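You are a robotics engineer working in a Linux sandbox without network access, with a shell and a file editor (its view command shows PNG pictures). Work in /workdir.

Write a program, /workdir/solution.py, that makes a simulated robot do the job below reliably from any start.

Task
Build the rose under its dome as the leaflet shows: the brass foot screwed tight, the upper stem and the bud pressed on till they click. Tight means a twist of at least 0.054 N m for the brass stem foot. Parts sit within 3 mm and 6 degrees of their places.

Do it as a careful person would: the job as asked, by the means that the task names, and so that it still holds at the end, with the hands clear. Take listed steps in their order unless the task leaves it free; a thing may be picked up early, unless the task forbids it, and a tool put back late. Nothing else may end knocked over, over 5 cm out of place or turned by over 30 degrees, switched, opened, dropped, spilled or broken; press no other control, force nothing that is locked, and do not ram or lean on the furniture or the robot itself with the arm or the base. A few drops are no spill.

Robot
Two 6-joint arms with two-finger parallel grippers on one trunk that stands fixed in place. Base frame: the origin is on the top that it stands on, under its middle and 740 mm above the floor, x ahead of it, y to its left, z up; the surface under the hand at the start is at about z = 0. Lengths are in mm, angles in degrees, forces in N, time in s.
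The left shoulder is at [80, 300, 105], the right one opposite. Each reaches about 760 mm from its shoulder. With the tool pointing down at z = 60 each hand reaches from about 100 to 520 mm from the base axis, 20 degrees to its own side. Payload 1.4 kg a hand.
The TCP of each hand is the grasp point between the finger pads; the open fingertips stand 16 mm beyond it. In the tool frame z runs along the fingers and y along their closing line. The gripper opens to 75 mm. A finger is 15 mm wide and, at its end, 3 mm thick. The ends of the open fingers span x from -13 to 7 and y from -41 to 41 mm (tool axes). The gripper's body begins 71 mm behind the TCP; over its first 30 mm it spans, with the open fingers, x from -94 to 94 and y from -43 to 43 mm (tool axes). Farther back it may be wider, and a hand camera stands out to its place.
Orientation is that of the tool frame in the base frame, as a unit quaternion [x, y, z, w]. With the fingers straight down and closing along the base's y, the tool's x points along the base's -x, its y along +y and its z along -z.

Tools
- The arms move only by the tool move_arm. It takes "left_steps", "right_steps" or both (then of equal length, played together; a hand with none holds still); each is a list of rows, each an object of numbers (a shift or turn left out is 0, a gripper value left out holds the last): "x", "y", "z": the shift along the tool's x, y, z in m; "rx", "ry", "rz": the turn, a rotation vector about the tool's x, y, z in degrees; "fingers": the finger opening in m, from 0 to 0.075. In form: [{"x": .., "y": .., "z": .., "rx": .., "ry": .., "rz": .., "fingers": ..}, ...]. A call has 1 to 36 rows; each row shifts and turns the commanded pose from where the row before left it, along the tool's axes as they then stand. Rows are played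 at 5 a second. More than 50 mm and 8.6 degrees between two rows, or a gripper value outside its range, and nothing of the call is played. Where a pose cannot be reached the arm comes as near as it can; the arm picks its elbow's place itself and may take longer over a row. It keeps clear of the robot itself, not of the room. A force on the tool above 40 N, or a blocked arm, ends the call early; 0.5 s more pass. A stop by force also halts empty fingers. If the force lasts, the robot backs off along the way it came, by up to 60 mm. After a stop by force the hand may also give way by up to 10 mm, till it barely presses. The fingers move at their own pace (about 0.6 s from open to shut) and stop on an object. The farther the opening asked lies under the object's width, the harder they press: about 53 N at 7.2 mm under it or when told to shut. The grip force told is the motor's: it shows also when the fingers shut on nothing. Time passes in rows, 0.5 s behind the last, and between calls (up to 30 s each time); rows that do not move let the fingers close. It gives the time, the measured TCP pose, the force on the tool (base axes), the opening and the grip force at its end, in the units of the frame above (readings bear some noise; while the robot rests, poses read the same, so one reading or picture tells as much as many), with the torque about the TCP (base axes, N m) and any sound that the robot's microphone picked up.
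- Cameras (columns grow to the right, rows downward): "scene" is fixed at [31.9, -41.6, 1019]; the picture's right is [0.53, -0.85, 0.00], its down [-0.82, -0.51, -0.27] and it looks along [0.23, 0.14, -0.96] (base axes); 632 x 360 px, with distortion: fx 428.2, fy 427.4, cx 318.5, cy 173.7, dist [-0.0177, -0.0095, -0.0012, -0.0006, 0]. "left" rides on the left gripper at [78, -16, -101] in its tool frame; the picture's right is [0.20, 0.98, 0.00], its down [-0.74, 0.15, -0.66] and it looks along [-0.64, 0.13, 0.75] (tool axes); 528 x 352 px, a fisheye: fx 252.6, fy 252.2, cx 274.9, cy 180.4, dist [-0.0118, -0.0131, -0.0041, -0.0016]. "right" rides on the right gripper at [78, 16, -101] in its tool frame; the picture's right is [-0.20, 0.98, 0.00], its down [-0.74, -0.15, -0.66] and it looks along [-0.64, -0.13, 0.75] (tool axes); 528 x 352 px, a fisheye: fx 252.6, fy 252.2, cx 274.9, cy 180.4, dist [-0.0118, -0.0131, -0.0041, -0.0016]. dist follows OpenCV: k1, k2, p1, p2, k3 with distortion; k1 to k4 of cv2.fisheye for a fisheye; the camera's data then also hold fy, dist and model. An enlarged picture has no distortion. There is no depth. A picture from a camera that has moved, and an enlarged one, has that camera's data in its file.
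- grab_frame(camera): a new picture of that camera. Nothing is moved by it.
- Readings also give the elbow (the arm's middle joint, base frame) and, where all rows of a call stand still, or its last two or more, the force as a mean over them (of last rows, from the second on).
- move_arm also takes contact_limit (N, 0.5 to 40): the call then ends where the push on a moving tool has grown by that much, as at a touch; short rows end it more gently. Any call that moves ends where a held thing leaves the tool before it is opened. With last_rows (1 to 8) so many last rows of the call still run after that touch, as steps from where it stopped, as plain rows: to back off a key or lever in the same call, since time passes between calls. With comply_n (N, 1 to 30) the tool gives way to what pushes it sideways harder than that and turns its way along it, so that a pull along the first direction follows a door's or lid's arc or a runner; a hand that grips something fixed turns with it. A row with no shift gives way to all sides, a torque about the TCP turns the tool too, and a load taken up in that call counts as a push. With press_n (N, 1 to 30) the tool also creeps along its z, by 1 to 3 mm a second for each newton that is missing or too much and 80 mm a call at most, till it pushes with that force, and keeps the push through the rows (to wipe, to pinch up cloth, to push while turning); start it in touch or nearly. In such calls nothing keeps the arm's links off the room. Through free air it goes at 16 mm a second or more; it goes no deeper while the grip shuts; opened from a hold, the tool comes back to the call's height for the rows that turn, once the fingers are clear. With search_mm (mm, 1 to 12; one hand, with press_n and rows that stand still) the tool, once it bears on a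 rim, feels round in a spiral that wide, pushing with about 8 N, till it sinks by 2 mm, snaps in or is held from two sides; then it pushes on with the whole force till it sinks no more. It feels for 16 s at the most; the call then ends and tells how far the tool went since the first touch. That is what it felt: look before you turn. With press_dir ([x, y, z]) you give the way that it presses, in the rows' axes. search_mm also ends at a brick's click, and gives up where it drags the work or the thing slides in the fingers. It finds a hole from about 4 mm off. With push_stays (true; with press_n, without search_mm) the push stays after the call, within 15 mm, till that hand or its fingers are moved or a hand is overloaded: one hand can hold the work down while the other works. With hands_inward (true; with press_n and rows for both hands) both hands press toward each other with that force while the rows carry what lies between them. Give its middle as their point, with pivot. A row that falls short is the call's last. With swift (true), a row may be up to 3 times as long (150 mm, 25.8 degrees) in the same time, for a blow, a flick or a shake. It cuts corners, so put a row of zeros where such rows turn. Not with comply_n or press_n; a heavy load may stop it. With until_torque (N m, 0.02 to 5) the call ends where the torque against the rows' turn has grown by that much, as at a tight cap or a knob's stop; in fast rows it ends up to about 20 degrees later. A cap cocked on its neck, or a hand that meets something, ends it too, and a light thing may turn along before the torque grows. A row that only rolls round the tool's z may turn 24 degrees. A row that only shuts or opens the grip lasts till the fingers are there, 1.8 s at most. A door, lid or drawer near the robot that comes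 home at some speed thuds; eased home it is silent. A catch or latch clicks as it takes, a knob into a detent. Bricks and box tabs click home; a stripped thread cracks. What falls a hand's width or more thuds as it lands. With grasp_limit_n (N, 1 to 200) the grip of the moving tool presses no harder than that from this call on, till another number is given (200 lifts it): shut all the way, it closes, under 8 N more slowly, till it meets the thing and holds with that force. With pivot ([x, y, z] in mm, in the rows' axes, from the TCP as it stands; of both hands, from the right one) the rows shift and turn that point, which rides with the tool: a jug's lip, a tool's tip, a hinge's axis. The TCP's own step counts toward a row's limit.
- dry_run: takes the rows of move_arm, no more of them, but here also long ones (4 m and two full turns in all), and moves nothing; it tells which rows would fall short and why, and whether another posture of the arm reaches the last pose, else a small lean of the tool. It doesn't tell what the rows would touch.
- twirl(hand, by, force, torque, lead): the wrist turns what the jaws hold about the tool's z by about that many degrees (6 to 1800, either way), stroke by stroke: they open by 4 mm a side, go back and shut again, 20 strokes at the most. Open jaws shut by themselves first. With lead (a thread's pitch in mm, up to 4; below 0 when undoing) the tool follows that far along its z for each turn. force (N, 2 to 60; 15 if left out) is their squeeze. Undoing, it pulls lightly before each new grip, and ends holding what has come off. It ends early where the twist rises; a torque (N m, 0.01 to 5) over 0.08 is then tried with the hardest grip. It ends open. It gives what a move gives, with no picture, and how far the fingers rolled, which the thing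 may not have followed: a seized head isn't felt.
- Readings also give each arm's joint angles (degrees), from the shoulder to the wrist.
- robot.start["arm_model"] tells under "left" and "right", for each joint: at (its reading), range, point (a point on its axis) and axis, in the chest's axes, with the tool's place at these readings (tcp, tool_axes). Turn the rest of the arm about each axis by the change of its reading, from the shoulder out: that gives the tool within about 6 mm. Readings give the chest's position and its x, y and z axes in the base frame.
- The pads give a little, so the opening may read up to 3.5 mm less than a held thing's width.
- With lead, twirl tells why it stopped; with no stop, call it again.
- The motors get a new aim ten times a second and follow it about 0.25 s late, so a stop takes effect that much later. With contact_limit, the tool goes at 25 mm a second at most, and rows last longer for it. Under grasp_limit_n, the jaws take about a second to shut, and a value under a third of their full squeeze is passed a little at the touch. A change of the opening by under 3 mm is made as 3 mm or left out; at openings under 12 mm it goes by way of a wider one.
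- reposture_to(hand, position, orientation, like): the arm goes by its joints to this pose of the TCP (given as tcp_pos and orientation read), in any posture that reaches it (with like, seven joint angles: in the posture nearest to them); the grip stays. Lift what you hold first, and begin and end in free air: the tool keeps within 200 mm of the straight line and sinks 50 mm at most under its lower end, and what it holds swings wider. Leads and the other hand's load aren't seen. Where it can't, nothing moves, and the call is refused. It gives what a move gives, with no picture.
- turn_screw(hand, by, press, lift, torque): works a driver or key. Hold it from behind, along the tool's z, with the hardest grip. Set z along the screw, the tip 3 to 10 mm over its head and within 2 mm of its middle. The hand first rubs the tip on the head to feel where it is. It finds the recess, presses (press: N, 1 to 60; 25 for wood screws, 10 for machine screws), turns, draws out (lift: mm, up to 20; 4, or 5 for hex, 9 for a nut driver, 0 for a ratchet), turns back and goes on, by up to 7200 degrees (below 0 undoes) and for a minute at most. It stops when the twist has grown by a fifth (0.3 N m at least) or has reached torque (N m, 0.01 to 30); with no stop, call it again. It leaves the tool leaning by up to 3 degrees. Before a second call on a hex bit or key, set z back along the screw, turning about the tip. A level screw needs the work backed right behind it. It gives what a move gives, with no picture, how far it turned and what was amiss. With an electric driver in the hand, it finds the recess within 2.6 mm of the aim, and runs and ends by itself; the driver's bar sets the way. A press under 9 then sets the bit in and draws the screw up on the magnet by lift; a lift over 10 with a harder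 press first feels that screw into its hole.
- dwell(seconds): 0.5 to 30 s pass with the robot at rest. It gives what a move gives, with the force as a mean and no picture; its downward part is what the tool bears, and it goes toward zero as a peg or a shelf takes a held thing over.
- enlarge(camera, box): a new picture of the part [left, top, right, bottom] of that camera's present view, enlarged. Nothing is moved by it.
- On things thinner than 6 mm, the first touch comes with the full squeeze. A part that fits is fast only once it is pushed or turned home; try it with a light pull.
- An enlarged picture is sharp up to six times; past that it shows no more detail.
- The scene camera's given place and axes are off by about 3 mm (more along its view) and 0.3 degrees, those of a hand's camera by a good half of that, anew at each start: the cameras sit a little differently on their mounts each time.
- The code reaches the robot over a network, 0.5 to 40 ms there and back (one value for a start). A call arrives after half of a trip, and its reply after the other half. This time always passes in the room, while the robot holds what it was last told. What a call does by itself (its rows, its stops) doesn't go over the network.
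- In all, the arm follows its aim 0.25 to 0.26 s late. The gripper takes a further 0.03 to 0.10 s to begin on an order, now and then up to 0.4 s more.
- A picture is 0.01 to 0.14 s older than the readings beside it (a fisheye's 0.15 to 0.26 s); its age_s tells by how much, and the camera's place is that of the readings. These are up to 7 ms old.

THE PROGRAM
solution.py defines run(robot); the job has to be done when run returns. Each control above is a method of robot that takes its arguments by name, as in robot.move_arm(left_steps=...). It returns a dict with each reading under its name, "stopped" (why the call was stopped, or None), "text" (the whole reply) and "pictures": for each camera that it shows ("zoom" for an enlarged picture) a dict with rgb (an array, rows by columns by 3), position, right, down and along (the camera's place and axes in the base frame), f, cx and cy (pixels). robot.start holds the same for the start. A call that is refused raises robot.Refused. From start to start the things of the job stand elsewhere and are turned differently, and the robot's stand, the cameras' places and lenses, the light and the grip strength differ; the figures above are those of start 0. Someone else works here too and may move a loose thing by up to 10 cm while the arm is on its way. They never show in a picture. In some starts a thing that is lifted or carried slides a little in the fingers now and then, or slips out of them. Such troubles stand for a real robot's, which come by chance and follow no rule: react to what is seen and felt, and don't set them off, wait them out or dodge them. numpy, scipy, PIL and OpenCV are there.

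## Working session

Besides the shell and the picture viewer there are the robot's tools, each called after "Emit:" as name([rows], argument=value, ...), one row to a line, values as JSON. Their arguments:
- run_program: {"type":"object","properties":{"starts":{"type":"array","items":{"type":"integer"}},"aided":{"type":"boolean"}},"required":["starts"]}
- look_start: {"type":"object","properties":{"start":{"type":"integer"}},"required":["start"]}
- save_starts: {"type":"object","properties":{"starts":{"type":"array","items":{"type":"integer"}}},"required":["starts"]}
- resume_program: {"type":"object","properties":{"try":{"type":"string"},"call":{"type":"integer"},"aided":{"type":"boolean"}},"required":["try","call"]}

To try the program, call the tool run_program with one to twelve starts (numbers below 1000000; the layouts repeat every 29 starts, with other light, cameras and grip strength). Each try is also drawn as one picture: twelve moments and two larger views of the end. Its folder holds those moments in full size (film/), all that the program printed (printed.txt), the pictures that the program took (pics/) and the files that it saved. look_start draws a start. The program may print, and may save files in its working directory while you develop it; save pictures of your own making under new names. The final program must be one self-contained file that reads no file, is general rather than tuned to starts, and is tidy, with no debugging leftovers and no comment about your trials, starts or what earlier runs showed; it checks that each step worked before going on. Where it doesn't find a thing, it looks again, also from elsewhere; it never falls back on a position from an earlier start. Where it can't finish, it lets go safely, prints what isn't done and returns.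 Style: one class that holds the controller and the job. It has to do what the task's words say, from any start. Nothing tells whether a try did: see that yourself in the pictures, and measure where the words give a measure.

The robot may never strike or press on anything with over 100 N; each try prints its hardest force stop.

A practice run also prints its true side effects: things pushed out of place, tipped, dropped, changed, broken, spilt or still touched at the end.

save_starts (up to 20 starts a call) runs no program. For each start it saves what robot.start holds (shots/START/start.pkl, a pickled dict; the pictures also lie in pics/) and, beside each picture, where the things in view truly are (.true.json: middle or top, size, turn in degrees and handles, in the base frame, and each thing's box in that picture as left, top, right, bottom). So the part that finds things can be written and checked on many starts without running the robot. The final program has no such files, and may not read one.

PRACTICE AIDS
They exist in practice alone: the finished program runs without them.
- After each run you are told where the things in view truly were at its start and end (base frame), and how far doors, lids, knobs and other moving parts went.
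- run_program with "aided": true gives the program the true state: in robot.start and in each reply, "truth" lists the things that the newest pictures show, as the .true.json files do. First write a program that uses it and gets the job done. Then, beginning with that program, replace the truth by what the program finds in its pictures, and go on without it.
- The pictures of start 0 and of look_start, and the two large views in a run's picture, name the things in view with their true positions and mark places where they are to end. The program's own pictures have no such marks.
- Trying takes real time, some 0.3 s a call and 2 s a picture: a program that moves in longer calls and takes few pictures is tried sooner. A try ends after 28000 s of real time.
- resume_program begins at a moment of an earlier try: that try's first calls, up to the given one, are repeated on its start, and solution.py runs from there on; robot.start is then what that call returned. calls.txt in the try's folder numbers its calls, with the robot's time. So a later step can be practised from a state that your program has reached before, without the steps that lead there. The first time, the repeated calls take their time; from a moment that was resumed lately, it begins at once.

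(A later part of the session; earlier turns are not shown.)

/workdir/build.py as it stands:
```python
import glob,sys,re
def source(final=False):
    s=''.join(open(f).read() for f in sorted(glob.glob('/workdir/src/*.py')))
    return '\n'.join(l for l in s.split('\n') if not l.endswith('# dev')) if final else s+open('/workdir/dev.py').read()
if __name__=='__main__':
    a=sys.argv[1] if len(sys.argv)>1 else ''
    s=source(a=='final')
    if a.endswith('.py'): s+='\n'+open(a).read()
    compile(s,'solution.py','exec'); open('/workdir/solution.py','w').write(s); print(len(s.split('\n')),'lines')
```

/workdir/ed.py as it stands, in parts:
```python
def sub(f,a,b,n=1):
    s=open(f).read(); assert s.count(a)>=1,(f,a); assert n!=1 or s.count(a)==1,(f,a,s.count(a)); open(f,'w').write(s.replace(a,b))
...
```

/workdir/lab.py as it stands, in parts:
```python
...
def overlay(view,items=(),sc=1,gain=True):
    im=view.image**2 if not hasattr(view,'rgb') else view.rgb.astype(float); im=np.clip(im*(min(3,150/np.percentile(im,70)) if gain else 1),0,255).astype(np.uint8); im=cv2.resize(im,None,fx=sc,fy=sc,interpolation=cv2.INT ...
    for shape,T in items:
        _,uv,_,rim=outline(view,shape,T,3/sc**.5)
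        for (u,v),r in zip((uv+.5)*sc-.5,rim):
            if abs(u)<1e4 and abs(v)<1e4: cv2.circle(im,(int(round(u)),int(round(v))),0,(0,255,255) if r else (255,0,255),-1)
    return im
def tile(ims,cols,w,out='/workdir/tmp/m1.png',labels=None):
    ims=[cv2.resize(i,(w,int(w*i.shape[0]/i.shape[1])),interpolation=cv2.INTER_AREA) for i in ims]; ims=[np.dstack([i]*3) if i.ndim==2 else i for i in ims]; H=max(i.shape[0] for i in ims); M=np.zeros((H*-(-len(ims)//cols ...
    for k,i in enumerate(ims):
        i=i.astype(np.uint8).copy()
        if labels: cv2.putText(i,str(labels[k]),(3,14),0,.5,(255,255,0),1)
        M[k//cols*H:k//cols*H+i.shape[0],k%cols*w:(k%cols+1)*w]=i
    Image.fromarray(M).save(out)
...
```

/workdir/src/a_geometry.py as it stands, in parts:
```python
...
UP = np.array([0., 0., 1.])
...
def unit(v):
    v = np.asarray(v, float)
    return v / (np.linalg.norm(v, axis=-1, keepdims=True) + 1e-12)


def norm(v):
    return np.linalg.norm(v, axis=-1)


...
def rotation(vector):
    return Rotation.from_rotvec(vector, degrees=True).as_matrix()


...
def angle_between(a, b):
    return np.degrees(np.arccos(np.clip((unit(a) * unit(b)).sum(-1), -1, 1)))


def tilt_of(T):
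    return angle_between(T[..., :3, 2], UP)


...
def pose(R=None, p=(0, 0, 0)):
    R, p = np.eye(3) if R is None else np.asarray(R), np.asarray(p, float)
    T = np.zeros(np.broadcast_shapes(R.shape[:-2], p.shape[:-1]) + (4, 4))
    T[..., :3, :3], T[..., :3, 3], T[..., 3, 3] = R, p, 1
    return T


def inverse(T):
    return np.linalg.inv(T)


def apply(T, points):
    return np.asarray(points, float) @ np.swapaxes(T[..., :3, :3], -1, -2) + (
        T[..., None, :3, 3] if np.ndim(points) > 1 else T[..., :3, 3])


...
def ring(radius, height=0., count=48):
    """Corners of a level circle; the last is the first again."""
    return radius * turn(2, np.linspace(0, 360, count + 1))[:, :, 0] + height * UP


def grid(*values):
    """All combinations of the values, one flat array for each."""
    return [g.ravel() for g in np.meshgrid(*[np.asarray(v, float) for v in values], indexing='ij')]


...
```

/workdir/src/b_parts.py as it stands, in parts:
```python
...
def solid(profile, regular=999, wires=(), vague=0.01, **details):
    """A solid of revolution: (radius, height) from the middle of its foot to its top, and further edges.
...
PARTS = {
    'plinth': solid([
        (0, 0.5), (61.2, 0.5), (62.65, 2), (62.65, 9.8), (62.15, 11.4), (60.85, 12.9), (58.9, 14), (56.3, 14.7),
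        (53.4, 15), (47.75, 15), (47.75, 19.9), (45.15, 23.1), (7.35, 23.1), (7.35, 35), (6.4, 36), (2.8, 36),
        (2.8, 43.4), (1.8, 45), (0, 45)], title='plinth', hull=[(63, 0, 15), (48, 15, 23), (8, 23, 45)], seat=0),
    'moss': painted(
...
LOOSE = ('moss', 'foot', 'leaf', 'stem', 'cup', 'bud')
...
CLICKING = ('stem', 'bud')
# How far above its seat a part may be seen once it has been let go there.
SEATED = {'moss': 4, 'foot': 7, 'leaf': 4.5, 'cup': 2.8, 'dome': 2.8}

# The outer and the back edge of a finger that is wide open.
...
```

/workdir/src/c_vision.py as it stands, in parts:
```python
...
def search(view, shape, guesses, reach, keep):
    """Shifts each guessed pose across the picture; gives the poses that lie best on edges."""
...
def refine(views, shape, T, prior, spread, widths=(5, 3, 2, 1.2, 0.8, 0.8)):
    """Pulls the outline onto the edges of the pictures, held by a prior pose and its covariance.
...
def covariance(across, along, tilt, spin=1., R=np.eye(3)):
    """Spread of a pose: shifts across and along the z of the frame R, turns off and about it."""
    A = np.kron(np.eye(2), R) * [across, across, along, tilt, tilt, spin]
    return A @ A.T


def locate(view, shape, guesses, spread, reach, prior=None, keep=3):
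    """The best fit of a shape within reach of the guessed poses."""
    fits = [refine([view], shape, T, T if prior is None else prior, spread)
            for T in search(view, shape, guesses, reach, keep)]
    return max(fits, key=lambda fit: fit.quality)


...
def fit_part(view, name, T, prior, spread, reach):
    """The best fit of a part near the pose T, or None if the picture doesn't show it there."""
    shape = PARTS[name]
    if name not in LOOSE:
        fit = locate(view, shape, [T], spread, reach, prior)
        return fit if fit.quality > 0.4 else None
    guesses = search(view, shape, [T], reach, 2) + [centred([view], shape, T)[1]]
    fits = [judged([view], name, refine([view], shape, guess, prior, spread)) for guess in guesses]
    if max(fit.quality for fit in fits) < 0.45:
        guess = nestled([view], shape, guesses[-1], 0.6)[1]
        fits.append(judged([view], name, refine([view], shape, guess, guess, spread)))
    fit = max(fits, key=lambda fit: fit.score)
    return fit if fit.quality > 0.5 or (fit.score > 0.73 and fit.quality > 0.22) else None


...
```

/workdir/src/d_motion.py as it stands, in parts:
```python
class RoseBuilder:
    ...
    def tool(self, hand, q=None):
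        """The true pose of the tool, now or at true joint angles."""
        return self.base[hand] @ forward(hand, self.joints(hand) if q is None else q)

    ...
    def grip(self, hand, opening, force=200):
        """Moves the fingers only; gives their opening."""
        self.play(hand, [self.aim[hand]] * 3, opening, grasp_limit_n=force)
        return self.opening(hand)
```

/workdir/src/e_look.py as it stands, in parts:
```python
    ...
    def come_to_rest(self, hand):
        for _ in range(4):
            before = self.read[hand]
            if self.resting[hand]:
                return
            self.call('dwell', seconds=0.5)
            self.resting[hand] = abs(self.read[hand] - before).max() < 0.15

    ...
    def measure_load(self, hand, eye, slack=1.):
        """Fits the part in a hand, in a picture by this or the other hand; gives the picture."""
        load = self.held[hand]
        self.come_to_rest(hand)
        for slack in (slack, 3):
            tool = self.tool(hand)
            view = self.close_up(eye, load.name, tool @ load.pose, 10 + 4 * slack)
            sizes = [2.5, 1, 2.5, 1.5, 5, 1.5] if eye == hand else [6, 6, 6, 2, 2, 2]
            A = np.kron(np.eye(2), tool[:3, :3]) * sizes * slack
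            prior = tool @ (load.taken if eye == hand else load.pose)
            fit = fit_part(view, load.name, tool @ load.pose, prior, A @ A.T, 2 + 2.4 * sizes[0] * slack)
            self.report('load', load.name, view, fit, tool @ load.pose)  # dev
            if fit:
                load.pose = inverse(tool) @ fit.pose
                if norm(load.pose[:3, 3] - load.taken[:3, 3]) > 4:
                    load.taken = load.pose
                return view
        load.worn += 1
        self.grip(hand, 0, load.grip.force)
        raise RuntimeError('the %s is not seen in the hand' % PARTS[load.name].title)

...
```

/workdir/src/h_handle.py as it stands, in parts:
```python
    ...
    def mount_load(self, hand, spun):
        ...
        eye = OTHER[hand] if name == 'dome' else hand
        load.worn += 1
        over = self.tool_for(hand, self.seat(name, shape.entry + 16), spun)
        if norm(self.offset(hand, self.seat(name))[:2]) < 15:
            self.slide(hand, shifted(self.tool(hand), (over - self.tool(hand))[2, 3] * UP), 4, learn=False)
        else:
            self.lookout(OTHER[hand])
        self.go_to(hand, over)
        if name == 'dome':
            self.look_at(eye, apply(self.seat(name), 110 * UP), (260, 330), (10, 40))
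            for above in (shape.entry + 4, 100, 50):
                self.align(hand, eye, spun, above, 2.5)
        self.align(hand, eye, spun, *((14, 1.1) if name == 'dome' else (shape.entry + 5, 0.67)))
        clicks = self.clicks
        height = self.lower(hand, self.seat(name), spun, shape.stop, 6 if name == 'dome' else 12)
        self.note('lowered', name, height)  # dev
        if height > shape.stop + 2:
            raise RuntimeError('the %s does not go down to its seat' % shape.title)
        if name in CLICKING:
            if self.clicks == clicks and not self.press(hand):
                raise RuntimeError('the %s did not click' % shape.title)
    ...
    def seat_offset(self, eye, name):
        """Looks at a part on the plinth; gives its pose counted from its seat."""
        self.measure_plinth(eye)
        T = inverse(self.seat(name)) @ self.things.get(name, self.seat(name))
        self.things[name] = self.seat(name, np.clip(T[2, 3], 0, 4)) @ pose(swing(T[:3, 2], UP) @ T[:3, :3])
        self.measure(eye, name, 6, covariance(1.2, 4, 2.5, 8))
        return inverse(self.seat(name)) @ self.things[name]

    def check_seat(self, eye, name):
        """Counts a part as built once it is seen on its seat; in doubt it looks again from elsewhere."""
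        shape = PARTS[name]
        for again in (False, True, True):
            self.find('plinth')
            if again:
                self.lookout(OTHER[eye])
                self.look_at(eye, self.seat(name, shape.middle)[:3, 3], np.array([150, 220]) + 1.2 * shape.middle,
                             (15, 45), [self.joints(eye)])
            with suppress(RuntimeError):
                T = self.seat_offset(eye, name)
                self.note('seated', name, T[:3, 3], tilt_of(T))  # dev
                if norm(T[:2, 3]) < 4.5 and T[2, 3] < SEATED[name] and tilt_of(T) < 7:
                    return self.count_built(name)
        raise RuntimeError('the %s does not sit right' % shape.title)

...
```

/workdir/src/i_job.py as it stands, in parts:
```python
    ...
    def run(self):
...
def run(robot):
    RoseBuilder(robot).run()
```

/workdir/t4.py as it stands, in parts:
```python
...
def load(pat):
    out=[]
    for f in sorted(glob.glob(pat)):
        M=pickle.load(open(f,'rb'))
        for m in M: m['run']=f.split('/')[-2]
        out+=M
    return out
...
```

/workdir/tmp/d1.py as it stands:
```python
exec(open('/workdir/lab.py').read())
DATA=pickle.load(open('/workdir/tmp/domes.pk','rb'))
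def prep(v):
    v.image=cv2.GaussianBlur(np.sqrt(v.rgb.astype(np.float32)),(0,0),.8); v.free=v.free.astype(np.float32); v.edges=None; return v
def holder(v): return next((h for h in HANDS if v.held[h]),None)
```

View /workdir/tmp/m1.png

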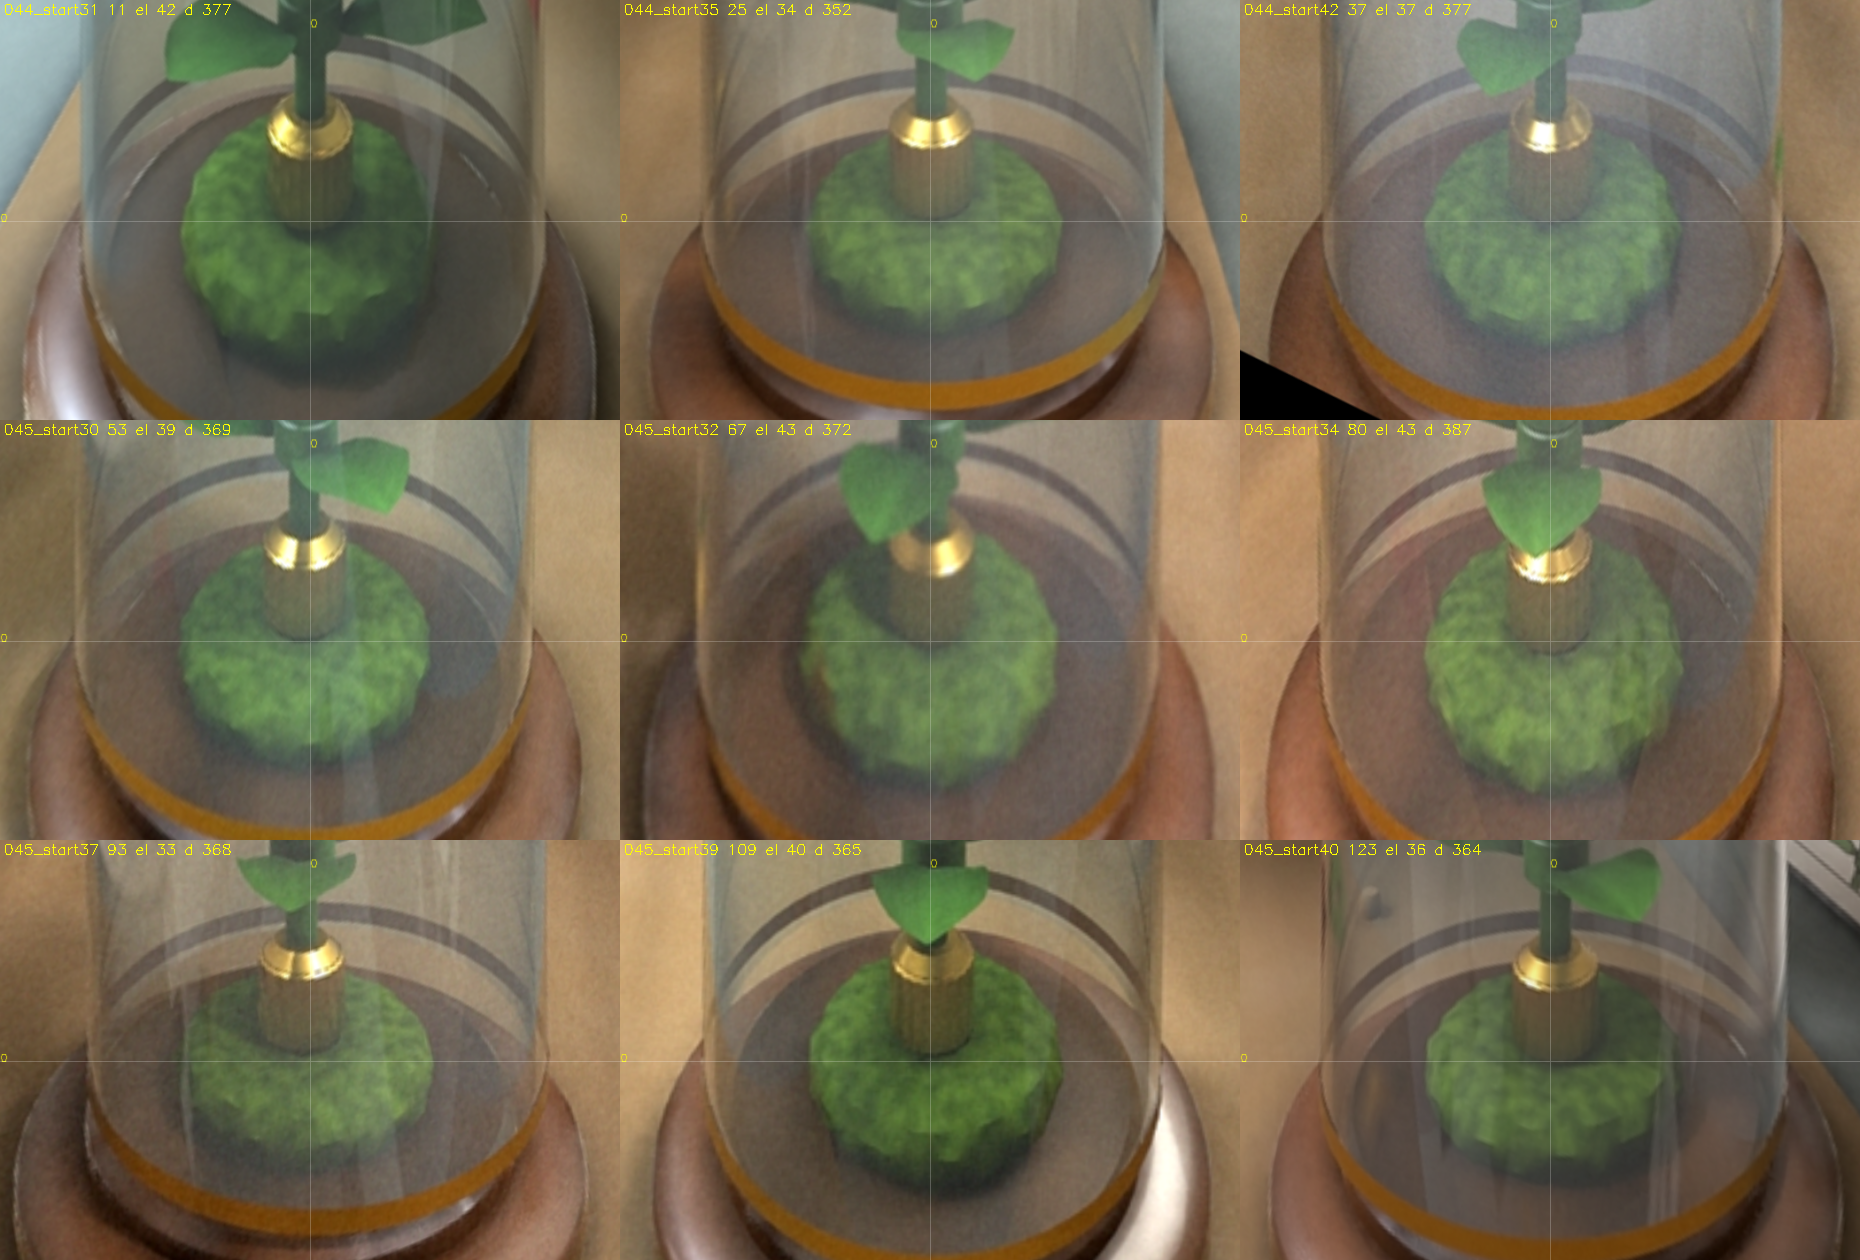

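```bash
cd /workdir && cat > tmp/d4.py <<'E'
exec(open('/workdir/tmp/d1.py').read())
from multiprocessing import Pool
P=PARTS['dome'].profile
def mk(kind,R=51.8,h0=0,h1=4.8,vague=0.01):
    wires=[ring(R,h0),ring(R,h1)]
    if kind=='old': return PARTS['dome']
    if kind=='both': s=solid(P[3:],wires=wires,vague=vague)
    if kind=='brass': s=solid(np.r_[[(0,152.9)],P[10:]],wires=wires,vague=vague)
    s.middle=90.5; s.radius=51.8; return s
def true_mid(v):
    t=v.truth['dome']; return np.array(t['centre'],float)-np.array(v.truth['plinth']['centre'])+apply(v.things['plinth'],[0,0,23])
def one(a):
    i,kind,seed=a; v=prep(DATA[i]); rng=np.random.default_rng(seed+100*i); s=mk(kind)
    c=true_mid(v); knob=c+80*UP+rng.normal(0,2,3); R=rotation(np.r_[rng.normal(0,1.8,2),0]); G=pose(R,knob-R@[0,0,170.5])
    A=np.diag([3,3,3,3,3,1.]); A[:3,3:]=np.radians(np.cross(A[3:,3:].T,-80*UP)).T
    f=locate(v,s,[G],A@A.T,12,G)
    return i,kind,apply(f.pose,[0,0,90.5])-c,tilt_of(f.pose),f.quality,f.shown
if __name__=='__main__':
    idx=[i for i,v in enumerate(DATA) if v.kind=='load' and holder(v) and holder(v)!=v.hand and v.truth['dome']['tilt']<2]
    with Pool(os.cpu_count()) as p: res=p.map(one,[(i,k,s) for i in idx for k in ('old','both','brass') for s in range(3)])
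    for k in ('old','both','brass'):
        r=[x for x in res if x[1]==k]; e=np.array([x[2] for x in r]); n=norm(e)
        print(k,len(r),'median',np.median(n).round(2),'>2.5',(n>2.5).sum(),'>4',(n>4).sum(),'mean',e.mean(0),'q',np.percentile([x[4] for x in r],[0,10,50]),'tilt',np.percentile([x[3] for x in r],[50,90,100]))
        print('   ',[(x[0],round(float(norm(x[2])),1),round(float(x[4]),2)) for x in r if norm(x[2])>4][:25])
E
nproc; time OMP_NUM_THREADS=1 python tmp/d4.py 2>&1 | tail -8
```

```text
2
old 246 median 1.77 >2.5 61 >4 42 mean [ 0.48 -0.31 -0.99] q [0.44 0.57 0.67] tilt [0.58 1.61 3.58]
    [(13, 4.3, 0.46), (42, 4.7, 0.56), (42, 4.1, 0.57), (44, 5.6, 0.55), (44, 5.0, 0.5), (44, 5.1, 0.49), (45, 5.1, 0.52), (45, 5.5, 0.55), (45, 4.7, 0.53), (46, 5.7, 0.55), (46, 5.0, 0.57), (48, 7.4, 0.58), (48, 4.9, 0.55), (48, 5.4, 0.56), (60, 4.8, 0.53), (60, 4.8, 0.53), (63, 5.1, 0.64), (64, 5.2, 0.65), (73, 5.6, 0.71), (73, 5.7, 0.71), (73, 4.3, 0.71), (74, 5.5, 0.71), (74, 5.6, 0.69), (75, 7.1, 0.68), (75, 6.8, 0.68)]
both 246 median 1.39 >2.5 41 >4 24 mean [ 0.42 -0.14 -0.59] q [0.43 0.51 0.62] tilt [0.74 1.57 3.55]
    [(44, 5.9, 0.49), (44, 5.5, 0.49), (44, 5.5, 0.49), (45, 5.1, 0.52), (45, 5.0, 0.51), (45, 4.9, 0.52), (46, 6.0, 0.49), (46, 4.6, 0.51), (46, 4.7, 0.52), (48, 4.6, 0.45), (48, 4.7, 0.45), (64, 4.5, 0.48), (64, 5.1, 0.49), (73, 4.1, 0.62), (73, 4.1, 0.63), (74, 4.1, 0.61), (75, 4.1, 0.51), (104, 9.6, 0.49), (104, 4.4, 0.52), (105, 9.4, 0.49), (105, 9.4, 0.49), (106, 4.3, 0.51), (116, 8.0, 0.62), (116, 6.6, 0.58)]
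brass 246 median 1.47 >2.5 29 >4 14 mean [ 0.24  0.38 -0.06] q [0.39 0.52 0.63] tilt [0.71 1.5  4.84]
    [(12, 4.2, 0.45), (13, 8.3, 0.42), (13, 5.1, 0.47), (24, 6.7, 0.39), (46, 6.6, 0.5), (87, 4.5, 0.39), (95, 4.6, 0.55), (104, 4.6, 0.5), (104, 4.3, 0.5), (115, 6.4, 0.5), (116, 6.9, 0.51), (116, 4.4, 0.61), (118, 4.6, 0.6), (129, 4.3, 0.47)]
real	1m5.768s
user	2m3.286s
sys	0m2.198s
```

```bash
cd /workdir && cat > tmp/d5.py <<'E'
exec(open('/workdir/tmp/d4.py').read().split("if __name__")[0])
ims=[];labs=[]
for i in (13,24,46,104,116,129):
    v=prep(DATA[i]); s=mk('brass'); c=true_mid(v); T=pose(None,c-90.5*UP)
    f=refine([v],s,T,T,covariance(3,3,2))
    ims.append(overlay(v,[(s,f.pose)],1.5)); labs.append('%d %s z%d q%.2f %s'%(i,v.run,T[2,3],f.quality,(apply(f.pose,[0,0,90.5])-c).round(1)))
tile(ims,3,660,labels=labs)
E
python tmp/d5.py 2>&1 | tail -5
```

```text
(no output)
```

View /workdir/tmp/m1.png

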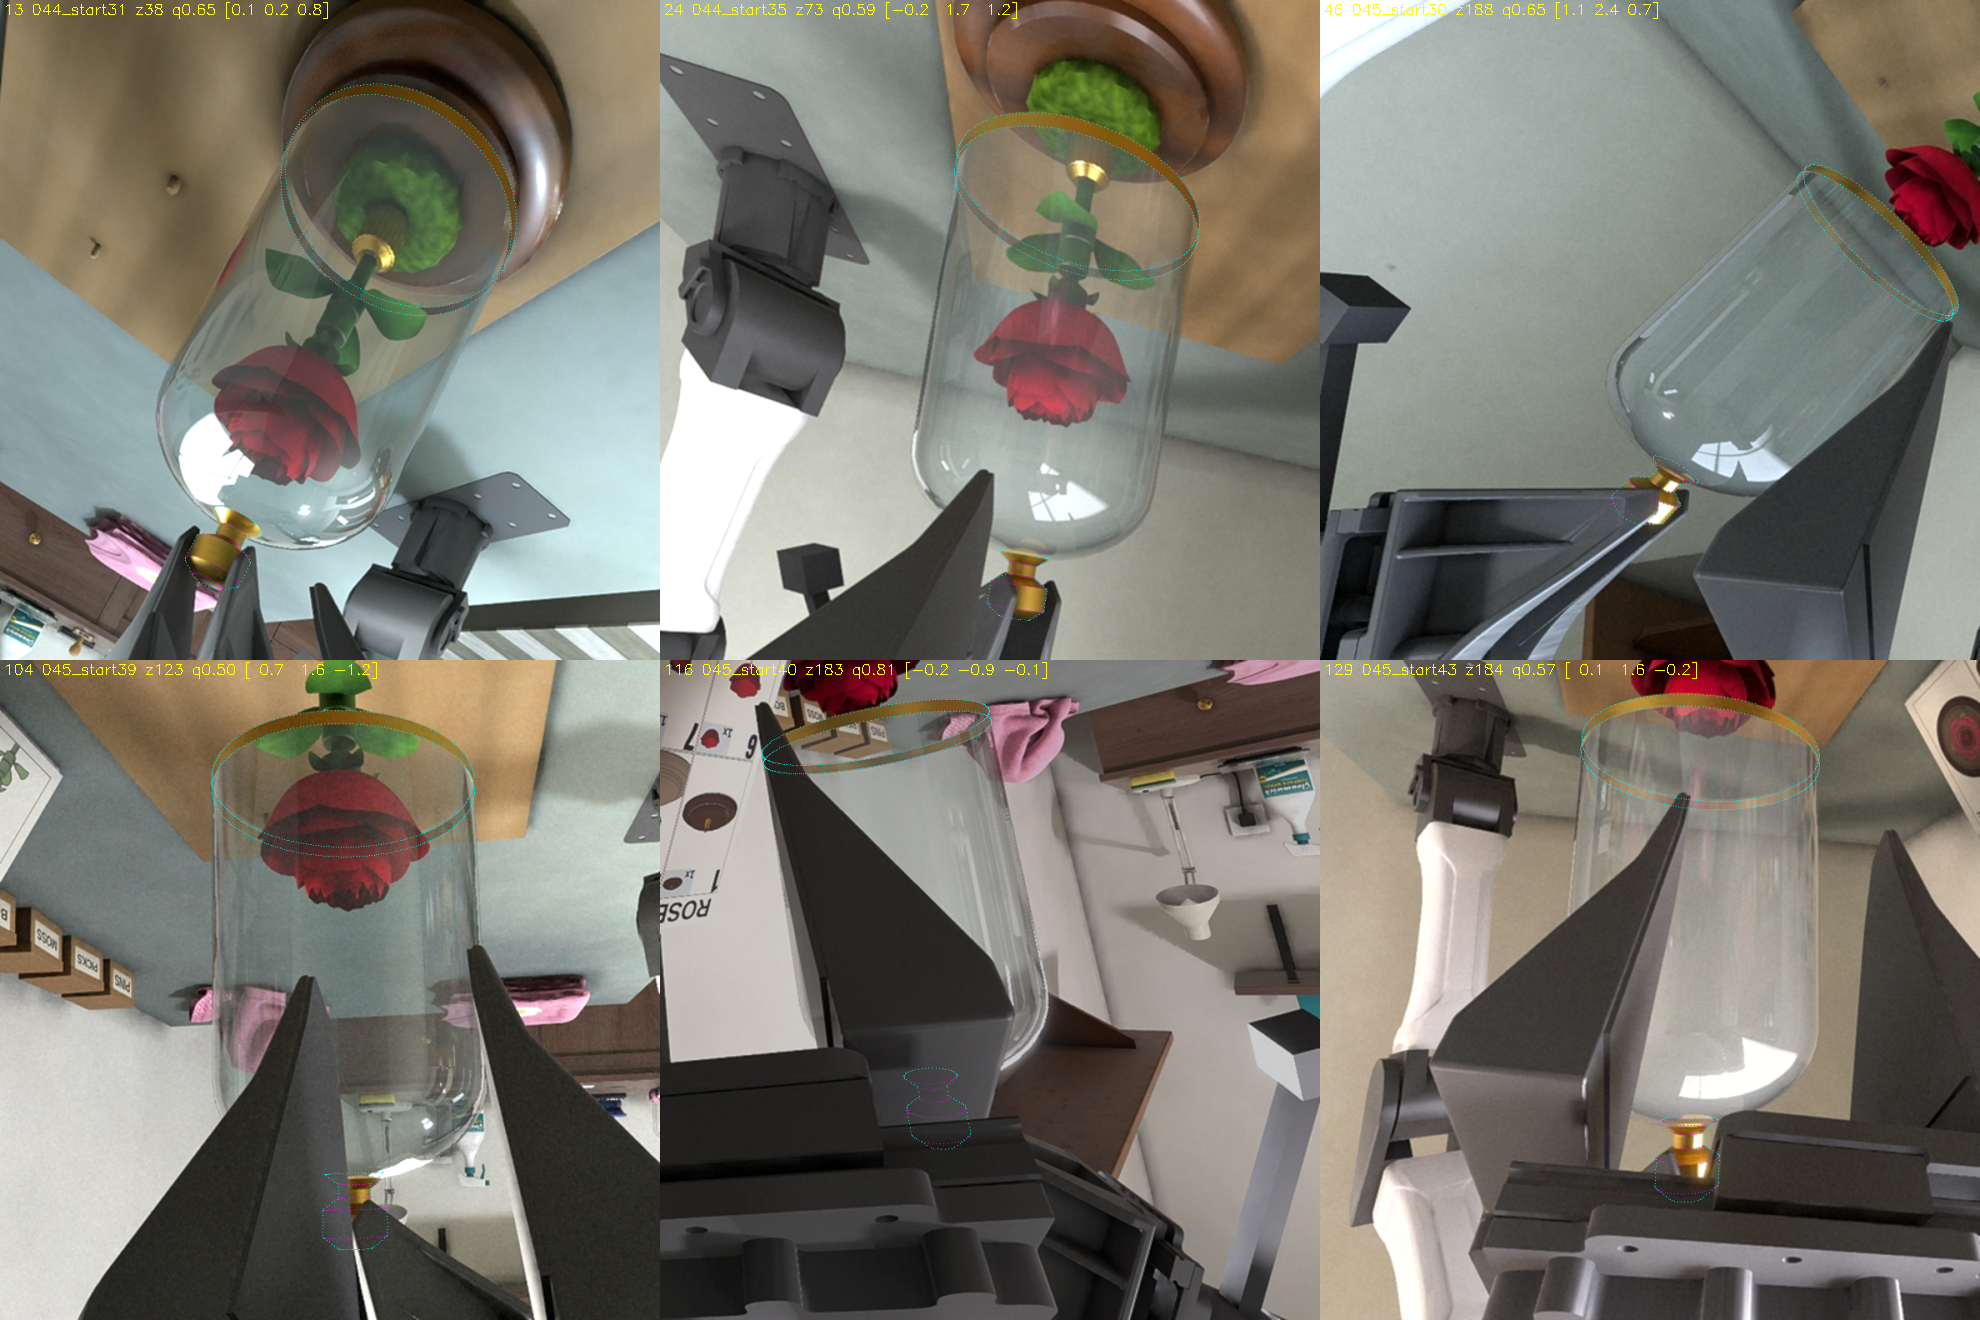

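```bash
cd /workdir && cat > tmp/d6.py <<'E'
exec(open('/workdir/tmp/d4.py').read().split("if __name__")[0])
def two(a):
    i,R,h0,h1=a; v=prep(DATA[i]); s=mk('brass',R,h0,h1); c=true_mid(v); T=pose(None,c-90.5*UP)
    f=refine([v],s,T,T,covariance(3,3,2),(3,2,1.2,.8,.8)); e=apply(f.pose,[0,0,90.5])-c; ray=unit(c-v.pose[:3,3])
    return (R,h0,h1),e@ray,e[2],e@unit(ray*[1,1,0]),f.quality
if __name__=='__main__':
    idx=[i for i,v in enumerate(DATA) if v.kind=='load' and holder(v) and holder(v)!=v.hand and v.truth['dome']['tilt']<1 and v.truth['dome']['foot_top_z'][0]<130]
    opts=[(51.8,0,4.8),(52.1,0,4.8),(52.4,0,4.8),(52.1,0,4.4),(52.1,0,5.2),(52.1,-.5,4.3),(52.1,.5,5.3),(51.5,0,4.8)]
    with Pool(2) as p: res=p.map(two,[(i,*o) for i in idx for o in opts])
    for o in opts:
        r=np.array([x[1:] for x in res if x[0]==o]); print(o,len(r),'along,z,away,q',r.mean(0).round(3),r.std(0))
E
time OMP_NUM_THREADS=1 python tmp/d6.py 2>&1 | tail -8
```

```text
(51.8, 0, 4.8) 25 along,z,away,q [-1.    0.3  -0.92  0.63] [0.8  0.72 0.71 0.05]
(52.1, 0, 4.8) 25 along,z,away,q [ 0.15 -0.16  0.15  0.61] [1.2  0.95 1.04 0.05]
(52.4, 0, 4.8) 25 along,z,away,q [ 1.65 -0.94  1.46  0.59] [1.78 1.21 1.53 0.06]
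(52.1, 0, 4.4) 25 along,z,away,q [0.17 0.   0.22 0.58] [0.98 0.78 0.86 0.05]
(52.1, 0, 5.2) 25 along,z,away,q [ 0.36 -0.44  0.28  0.58] [1.38 1.1  1.18 0.05]
(52.1, -0.5, 4.3) 25 along,z,away,q [0.4  0.02 0.46 0.62] [0.96 0.75 0.84 0.05]
(52.1, 0.5, 5.3) 25 along,z,away,q [ 0.2  -0.57  0.08  0.6 ] [1.41 1.14 1.19 0.06]
(51.5, 0, 4.8) 25 along,z,away,q [-2.25  0.83 -2.06  0.64] [0.63 0.62 0.59 0.06]
real	0m3.839s
user	0m5.883s
sys	0m0.435s
```

```bash
cd /workdir && cat > tmp/d7.py <<'E'
exec(open('/workdir/tmp/d4.py').read().split("if __name__")[0])
import time
def one(a):
    i,kind,seed=a; v=prep(DATA[i]); rng=np.random.default_rng(seed+100*i); s=mk(kind[0],51.9,-.2,4.6); t0=time.time()
    c=true_mid(v); knob=c+80*UP+rng.normal(0,2,3); R=rotation(np.r_[rng.normal(0,1.8,2),0]); G=pose(R,knob-R@[0,0,170.5])
    A=np.diag([3,3,3,3,3,1.]); A[:3,3:]=np.radians(np.cross(A[3:,3:].T,-80*UP)).T
    piv=pose(None,171*UP); a=kind[1]
    guesses=[G@piv@pose(rotation([x,y,0]))@inverse(piv) for x in a for y in a]
    fits=[refine([v],s,T,G,A@A.T,kind[4]) for T in search(v,s,guesses,kind[2],kind[3])]; f=max(fits,key=lambda f:f.quality)
    return i,kind,apply(f.pose,[0,0,90.5])-c,tilt_of(f.pose),f.quality,time.time()-t0
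if __name__=='__main__':
    idx=[i for i,v in enumerate(DATA) if v.kind=='load' and holder(v) and holder(v)!=v.hand and v.truth['dome']['tilt']<2]
    W=(5,3,2,1.2,.8,.8)
    K=[('brass',(0,-2.5,2.5),8,4,W),('brass',(0,-1.7,1.7,-3.4,3.4),6,4,W),('brass',(0,-1.7,1.7,-3.4,3.4),6,4,W[1:]),('both',(0,-1.7,1.7,-3.4,3.4),6,4,W)]
    with Pool(os.cpu_count()) as p: res=p.map(one,[(i,k,s) for i in idx for k in K for s in range(3)])
    for k in K:
        r=[x for x in res if x[1]==k]; e=np.array([x[2] for x in r]); n=norm(e)
        print(k,len(r),'median',np.median(n).round(2),'>2.5',(n>2.5).sum(),'>4',(n>4).sum(),'mean',e.mean(0),'q',np.percentile([x[4] for x in r],[0,10,50]),'tilt',np.percentile([x[3] for x in r],[50,90,100]),'t',np.mean([x[5] for x in r]).round(2))
        print('   ',[(x[0],round(float(norm(x[2])),1),round(float(x[4]),2)) for x in r if norm(x[2])>3.2][:25])
E
time OMP_NUM_THREADS=1 python tmp/d7.py 2>&1 | tail -8
```

```text
('brass', (0, -2.5, 2.5), 8, 4, (5, 3, 2, 1.2, 0.8, 0.8)) 246 median 1.28 >2.5 15 >4 1 mean [0.21 0.32 0.04] q [0.5  0.54 0.64] tilt [0.68 1.4  3.01] t 0.2
    [(44, 3.2, 0.56), (87, 3.3, 0.78), (87, 3.5, 0.77), (116, 3.6, 0.81), (116, 7.8, 0.61), (117, 3.6, 0.78)]
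('brass', (0, -1.7, 1.7, -3.4, 3.4), 6, 4, (5, 3, 2, 1.2, 0.8, 0.8)) 246 median 1.3 >2.5 16 >4 3 mean [ 0.22  0.37 -0.  ] q [0.5  0.54 0.64] tilt [0.68 1.41 2.88] t 0.25
    [(44, 3.5, 0.55), (64, 4.1, 0.5), (87, 3.3, 0.78), (87, 3.5, 0.77), (104, 4.8, 0.5), (116, 3.6, 0.81), (116, 4.2, 0.61), (117, 3.7, 0.78)]
('brass', (0, -1.7, 1.7, -3.4, 3.4), 6, 4, (3, 2, 1.2, 0.8, 0.8)) 246 median 1.28 >2.5 13 >4 2 mean [0.21 0.3  0.03] q [0.5  0.54 0.64] tilt [0.67 1.39 2.9 ] t 0.23
    [(44, 3.6, 0.55), (64, 5.4, 0.5), (87, 3.3, 0.78), (87, 3.5, 0.77), (116, 3.6, 0.81), (116, 4.3, 0.6), (117, 3.7, 0.78)]
('both', (0, -1.7, 1.7, -3.4, 3.4), 6, 4, (5, 3, 2, 1.2, 0.8, 0.8)) 246 median 1.31 >2.5 39 >4 25 mean [ 0.45 -0.24 -0.47] q [0.47 0.53 0.62] tilt [0.69 1.56 3.1 ] t 0.36
    [(44, 6.4, 0.51), (44, 5.6, 0.49), (44, 5.5, 0.49), (45, 5.2, 0.52), (45, 5.0, 0.51), (45, 5.1, 0.52), (46, 4.7, 0.52), (46, 4.7, 0.5), (46, 4.8, 0.52), (48, 7.2, 0.47), (48, 7.4, 0.47), (48, 7.3, 0.47), (60, 6.2, 0.47), (73, 4.4, 0.63), (73, 4.4, 0.63), (73, 4.1, 0.63), (74, 4.2, 0.61), (74, 4.1, 0.61), (74, 4.5, 0.61), (87, 3.4, 0.81), (104, 4.0, 0.48), (104, 3.8, 0.49), (104, 4.7, 0.52), (105, 4.1, 0.48), (105, 4.3, 0.48)]
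real	2m13.001s
user	4m10.193s
sys	0m2.143s
```

```bash
cd /workdir && cat > tmp/d8.py <<'E'
exec(open('/workdir/tmp/d4.py').read().split("if __name__")[0])
s=mk('brass',51.9,-.2,4.6)
def one(i):
    v=prep(DATA[i]); h=holder(v); c=true_mid(v)
    onp=not h and norm(v.things['dome'][:2,3]-v.things['plinth'][:2,3])<15
    if h: T=v.tool@v.held[h].pose; sp=covariance(3,3,3)
    elif onp: T=v.things['plinth']@pose(None,15*UP); sp=covariance(1.2,4,2.5,8)
    else: T=v.things['dome']; sp=covariance(6,1.2,.6,4)
    piv=pose(None,90.5*UP); a=(0,-2.5,2.5,-5,5)
    guesses=[T@piv@pose(rotation([x,y,0]))@inverse(piv) for x in a for y in a]
    f=locate(v,s,guesses,sp,12,T,4); g=locate(v,PARTS['dome'],[T],sp,8,T)
    e=lambda f:(apply(f.pose,[0,0,90.5])-c).round(1)
    return '%3d %s %s true tilt %d | brass %s t%.1f q%.2f sh%.2f | glass %s t%.1f q%.2f sh%.2f'%(i,v.run[4:],'held' if h else 'seat' if onp else 'free',v.truth['dome']['tilt'],e(f),tilt_of(f.pose),f.quality,f.shown,e(g),tilt_of(g.pose),g.quality,g.shown)
if __name__=='__main__':
    idx=[i for i,v in enumerate(DATA) if v.kind=='measure' or (v.kind=='load' and holder(v)==v.hand)]
    with Pool(2) as p: res=p.map(one,idx)
    for k in ('seat','held','free'): print('\n'.join([r for r in res if k in r][:14]))
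E
time OMP_NUM_THREADS=1 python tmp/d8.py 2>&1 | cut -c1-170 | tail -45
```

```text
 14 start31 seat true tilt 0 | brass [-0.   0.7 -0.1] t0.1 q0.65 sh1.00 | glass [-0.1  1.1 -0.5] t0.4 q0.70 sh1.00
 26 start35 seat true tilt 0 | brass [-0.2  0.8  0.5] t0.1 q0.60 sh1.00 | glass [-0.2  0.5  0.3] t0.6 q0.56 sh1.00
 38 start42 seat true tilt 0 | brass [0.2 0.6 0.5] t0.2 q0.56 sh0.93 | glass [0.2 0.4 0.3] t0.4 q0.61 sh0.92
 54 start30 seat true tilt 5 | brass [ 2.3 -7.7 -2.1] t3.3 q0.60 sh1.00 | glass [ 2.2 -6.4 -3.2] t0.7 q0.51 sh1.00
 55 start30 seat true tilt 5 | brass [ 2.5 -9.8 -2.3] t3.3 q0.46 sh1.00 | glass [  5.9 -11.5  -9. ] t2.0 q0.49 sh0.98
 68 start32 seat true tilt 0 | brass [-0.3  0.5 -0.7] t0.8 q0.53 sh0.72 | glass [-0.7  0.7 -1.2] t1.0 q0.64 sh0.75
 81 start34 seat true tilt 0 | brass [-0.2  1.1  1.1] t0.3 q0.62 sh0.93 | glass [ 1.1 -1.5 -1.2] t1.5 q0.64 sh0.91
 96 start37 seat true tilt 0 | brass [0.1 1.8 0.7] t0.2 q0.66 sh0.94 | glass [0.2 1.3 0.3] t0.5 q0.69 sh0.90
111 start39 seat true tilt 0 | brass [ 0.2 -0.2  0.8] t0.2 q0.66 sh0.94 | glass [ 0.1 -0.5  0.8] t0.3 q0.68 sh0.95
124 start40 seat true tilt 0 | brass [ 0.  -0.9  0.4] t0.1 q0.69 sh0.98 | glass [-0.3 -1.5  0.6] t0.2 q0.73 sh0.94
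137 start43 seat true tilt 0 | brass [0.4 0.4 0.3] t0.1 q0.56 sh0.95 | glass [0.3 0.8 0.6] t0.2 q0.63 sh0.95
  2 start31 held true tilt 2 | brass [ 0.4 -1.1 -0.6] t2.2 q0.68 sh0.59 | glass [-0.2 -0.8 -0.4] t1.9 q0.65 sh0.54
 17 start35 held true tilt 2 | brass [ 4.1  0.8 -0.7] t2.8 q0.69 sh0.61 | glass [ 4.9  2.1 -0.4] t1.7 q0.62 sh0.56
 29 start42 held true tilt 1 | brass [ 1.3 -0.8 -0.7] t2.1 q0.79 sh0.58 | glass [ 5.2 -0.1 -0.7] t0.5 q0.54 sh0.55
 41 start30 held true tilt 1 | brass [2.5 0.4 0. ] t2.2 q0.67 sh0.61 | glass [1.8 0.9 0.2] t1.8 q0.51 sh0.55
 58 start32 held true tilt 2 | brass [1.2 0.7 0.1] t2.6 q0.64 sh0.59 | glass [ 1.9 -0.   0.4] t1.4 q0.57 sh0.54
 71 start34 held true tilt 1 | brass [2.7 0.4 0.3] t2.0 q0.80 sh0.61 | glass [1.1 0.1 0.8] t1.4 q0.70 sh0.54
 84 start37 held true tilt 2 | brass [ 3.5 -1.2 -0.4] t2.2 q0.64 sh0.59 | glass [ 5.4 -0.8 -0.5] t1.9 q0.61 sh0.55
 99 start39 held true tilt 1 | brass [ 2.8 -0.6 -0.8] t2.1 q0.58 sh0.62 | glass [ 5.4 -0.6 -0.8] t1.4 q0.52 sh0.57
114 start40 held true tilt 2 | brass [-0.   0.9 -0.5] t2.2 q0.63 sh0.52 | glass [-0.6  1.5 -0.3] t1.7 q0.55 sh0.48
127 start43 held true tilt 2 | brass [ 0.6 -0.6 -0. ] t2.2 q0.60 sh0.58 | glass [-0.1 -1.5  0.9] t0.7 q0.62 sh0.54
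  0 start31 free true tilt 0 | brass [-0.9 -2.3 -0.7] t0.6 q0.55 sh0.69 | glass [-1.9 -1.6 -0.3] t0.3 q0.64 sh0.62
  1 start31 free true tilt 0 | brass [-0.1 -1.5 -0.7] t0.5 q0.53 sh0.67 | glass [-0.8 -1.1 -0.4] t0.1 q0.63 sh0.60
 15 start35 free true tilt 0 | brass [ 3.4  2.4 -0.2] t0.7 q0.58 sh0.68 | glass [2.2 2.3 0.2] t0.3 q0.53 sh0.62
 16 start35 free true tilt 0 | brass [ 3.2  1.7 -0.8] t0.9 q0.58 sh0.68 | glass [ 2.1  1.6 -0.6] t0.7 q0.54 sh0.61
 27 start42 free true tilt 0 | brass [-0.1 -0.3 -0.2] t0.4 q0.65 sh0.64 | glass [-0.7 -0.3  0.5] t0.8 q0.62 sh0.60
 28 start42 free true tilt 0 | brass [ 1.  -1.  -0.3] t0.7 q0.69 sh0.64 | glass [ 6.  -0.7 -0.5] t0.8 q0.59 sh0.61
 39 start30 free true tilt 0 | brass [ 2.1 -0.6  0.4] t0.4 q0.57 sh0.68 | glass [ 0.9 -0.6  0.9] t0.2 q0.57 sh0.62
 40 start30 free true tilt 0 | brass [ 1.9 -0.4  0.3] t0.5 q0.57 sh0.68 | glass [ 1.8 -0.4  0.4] t0.5 q0.53 sh0.61
 56 start32 free true tilt 0 | brass [0.9 1.1 0.4] t0.5 q0.56 sh0.65 | glass [0.3 1.  0.6] t0.4 q0.62 sh0.60
 57 start32 free true tilt 0 | brass [1.3 0.7 0.7] t0.5 q0.56 sh0.65 | glass [3.8 0.9 0.6] t0.6 q0.61 sh0.60
 69 start34 free true tilt 0 | brass [ 2.6  0.3 -0.1] t0.5 q0.71 sh0.67 | glass [1.1 0.1 0.6] t0.2 q0.64 sh0.61
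 70 start34 free true tilt 0 | brass [ 2.4  0.4 -0.1] t0.5 q0.73 sh0.67 | glass [1.2 0.2 0.3] t0.1 q0.68 sh0.60
 82 start37 free true tilt 0 | brass [ 2.5 -0.3 -0.1] t0.4 q0.48 sh0.66 | glass [ 3.  -0.4  0. ] t0.2 q0.56 sh0.61
 83 start37 free true tilt 0 | brass [ 2.5 -0.8 -0.2] t0.5 q0.47 sh0.64 | glass [ 5.2 -0.8 -0.1] t1.0 q0.61 sh0.60
real	0m9.655s
user	0m14.959s
sys	0m0.932s
```

```bash
cd /workdir && cat ed.py && cp -r src tmp/src_c9 && cat > tmp/e1.py <<'E'
exec(open('/workdir/ed.py').read())
sub(B,'''# How far above its seat a part may be seen once it has been let go there.
SEATED = {'moss': 4, 'foot': 7, 'leaf': 4.5, 'cup': 2.8, 'dome': 2.8}
''','''# How far above or below its seat, and how tilted, a part may be seen once it has been let go there.
SEATED = {'moss': (4, 7), 'foot': (7, 7), 'leaf': (4.5, 7), 'cup': (2.8, 7), 'dome': (2.5, 2)}

# The dome's knob and the band round its rim; the glass has faint, double edges.
DOME_BRASS = solid([(0, 152.9), *PARTS['dome'].profile[10:]], wires=[ring(51.9, -0.2), ring(51.9, 4.6)])
''')
sub(C,'''    if name not in LOOSE:
        fit = locate(view, shape, [T], spread, reach, prior)
        return fit if fit.quality > 0.4 else None
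''','''    if name == 'dome':
        centre, leans = pose(None, shape.middle * UP), np.transpose(grid(*[(0, -2.5, 2.5, -5, 5)] * 2, [0]))
        fit = locate(view, DOME_BRASS, T @ centre @ pose(rotation(leans)) @ inverse(centre), spread, reach + 6, prior, 4)
        return fit if fit.quality > 0.4 else None
''')
sub(E,'''            sizes = [2.5, 1, 2.5, 1.5, 5, 1.5] if eye == hand else [6, 6, 6, 2, 2, 2]
            A = np.kron(np.eye(2), tool[:3, :3]) * sizes * slack
            prior = tool @ (load.taken if eye == hand else load.pose)
            fit = fit_part(view, load.name, tool @ load.pose, prior, A @ A.T, 2 + 2.4 * sizes[0] * slack)
''','''            sizes = [2.5, 1, 2.5, 1.5, 5, 1.5] if eye == hand else [6, 6, 6, 4, 7, 4]
            A = np.kron(np.eye(2), tool[:3, :3]) * sizes * slack
            A[:3, 3:] = np.radians(np.cross(A[3:, 3:].T, apply(tool @ load.taken, middle) - apply(tool @ load.taken, gripped))).T
            fit = fit_part(view, load.name, tool @ load.pose, tool @ load.taken, A @ A.T, 2 + 2.4 * sizes[0] * slack)
''')
sub(E,'''        load = self.held[hand]
        self.come_to_rest(hand)
        for slack in (slack, 3):''','''        load = self.held[hand]
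        middle, gripped = PARTS[load.name].middle * UP, load.grip.height * UP
        self.come_to_rest(hand)
        for slack in (slack, 3):''')
sub(E,'''                if norm(load.pose[:3, 3] - load.taken[:3, 3]) > 4:''','''                if norm(apply(load.pose, gripped) - apply(load.taken, gripped)) > 4 or angle_between(load.pose[:3, 2], load.taken[:3, 2]) > 8:''')
sub(H,'''covariance(1.2, 4, 2.5, 8))''','''covariance(6 if name == 'dome' else 1.2, 4, 2.5, 8))''')
sub(H,'''                if norm(T[:2, 3]) < 4.5 and T[2, 3] < SEATED[name] and tilt_of(T) < 7:''','''                if norm(T[:2, 3]) < 4.5 and abs(T[2, 3]) < SEATED[name][0] and tilt_of(T) < SEATED[name][1]:''')
E
python tmp/e1.py && python build.py && cat > tmp/d9.py <<'E'
exec(open('/workdir/tmp/d4.py').read().split("if __name__")[0])
for i,v in enumerate(DATA):
    if v.kind=='measure' and not holder(v) and norm(v.things['dome'][:2,3]-v.things['plinth'][:2,3])<15:
        prep(v); T=v.things['plinth']@pose(None,15*UP); f=fit_part(v,'dome',T,T,covariance(6,4,2.5,8),6); U=inverse(T)@f.pose
        print(i,v.run,'true tilt',v.truth['dome']['tilt'],'err',(apply(f.pose,[0,0,90.5])-true_mid(v)).round(1),'rel',U[:3,3].round(1),'tilt %.1f q %.2f'%(tilt_of(U),f.quality))
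E
python tmp/d9.py; grep -h " seated " runs/04[45]_start*/dev.log | awk '{print $4,$5,$6,$7,$8,$9,$10}' | sort | cut -c1-60 | column -c 200
```

```text
def sub(f,a,b,n=1):
    s=open(f).read(); assert s.count(a)>=1,(f,a); assert n!=1 or s.count(a)==1,(f,a,s.count(a)); open(f,'w').write(s.replace(a,b))
A,B,C,D,E,F,G,H,I=['/workdir/src/'+x for x in ('a_geometry.py','b_parts.py','c_vision.py','d_motion.py','e_look.py','f_find.py','g_plan.py','h_handle.py','i_job.py')]
2183 lines
14 044_start31 true tilt 0 err [-0.   0.7 -0.1] rel [ 0.8 -0.2  0.4] tilt 0.1 q 0.65
26 044_start35 true tilt 0 err [-0.2  0.8  0.6] rel [0.8 1.  1.1] tilt 0.2 q 0.60
38 044_start42 true tilt 0 err [0.2 0.6 0.5] rel [-1.1  0.6  1. ] tilt 0.2 q 0.57
54 045_start30 true tilt 5 err [ 2.2 -7.4 -1.9] rel [ 0.6 -0.5  1.7] tilt 3.2 q 0.61
55 045_start30 true tilt 5 err [-0.3 -1.9 -1.4] rel [0.3 2.5 2.5] tilt 5.5 q 0.57
68 045_start32 true tilt 0 err [-0.4  0.5 -0.7] rel [-0.2 -0.6 -0.1] tilt 0.6 q 0.53
81 045_start34 true tilt 0 err [-0.2  1.2  1.2] rel [-1.5  0.8  1.7] tilt 0.1 q 0.63
96 045_start37 true tilt 0 err [0.1 1.9 0.7] rel [-1.1  2.6  1.3] tilt 0.2 q 0.66
111 045_start39 true tilt 0 err [ 0.2 -0.2  0.8] rel [ 0.8 -1.3  1.3] tilt 0.2 q 0.65
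124 045_start40 true tilt 0 err [-0.  -0.9  0.5] rel [ 0.8 -0.9  1. ] tilt 0.1 q 0.69
137 045_start43 true tilt 0 err [0.4 0.3 0.2] rel [ 0.3 -0.8  0.7] tilt 0.1 q 0.56bash: column: command not found
```

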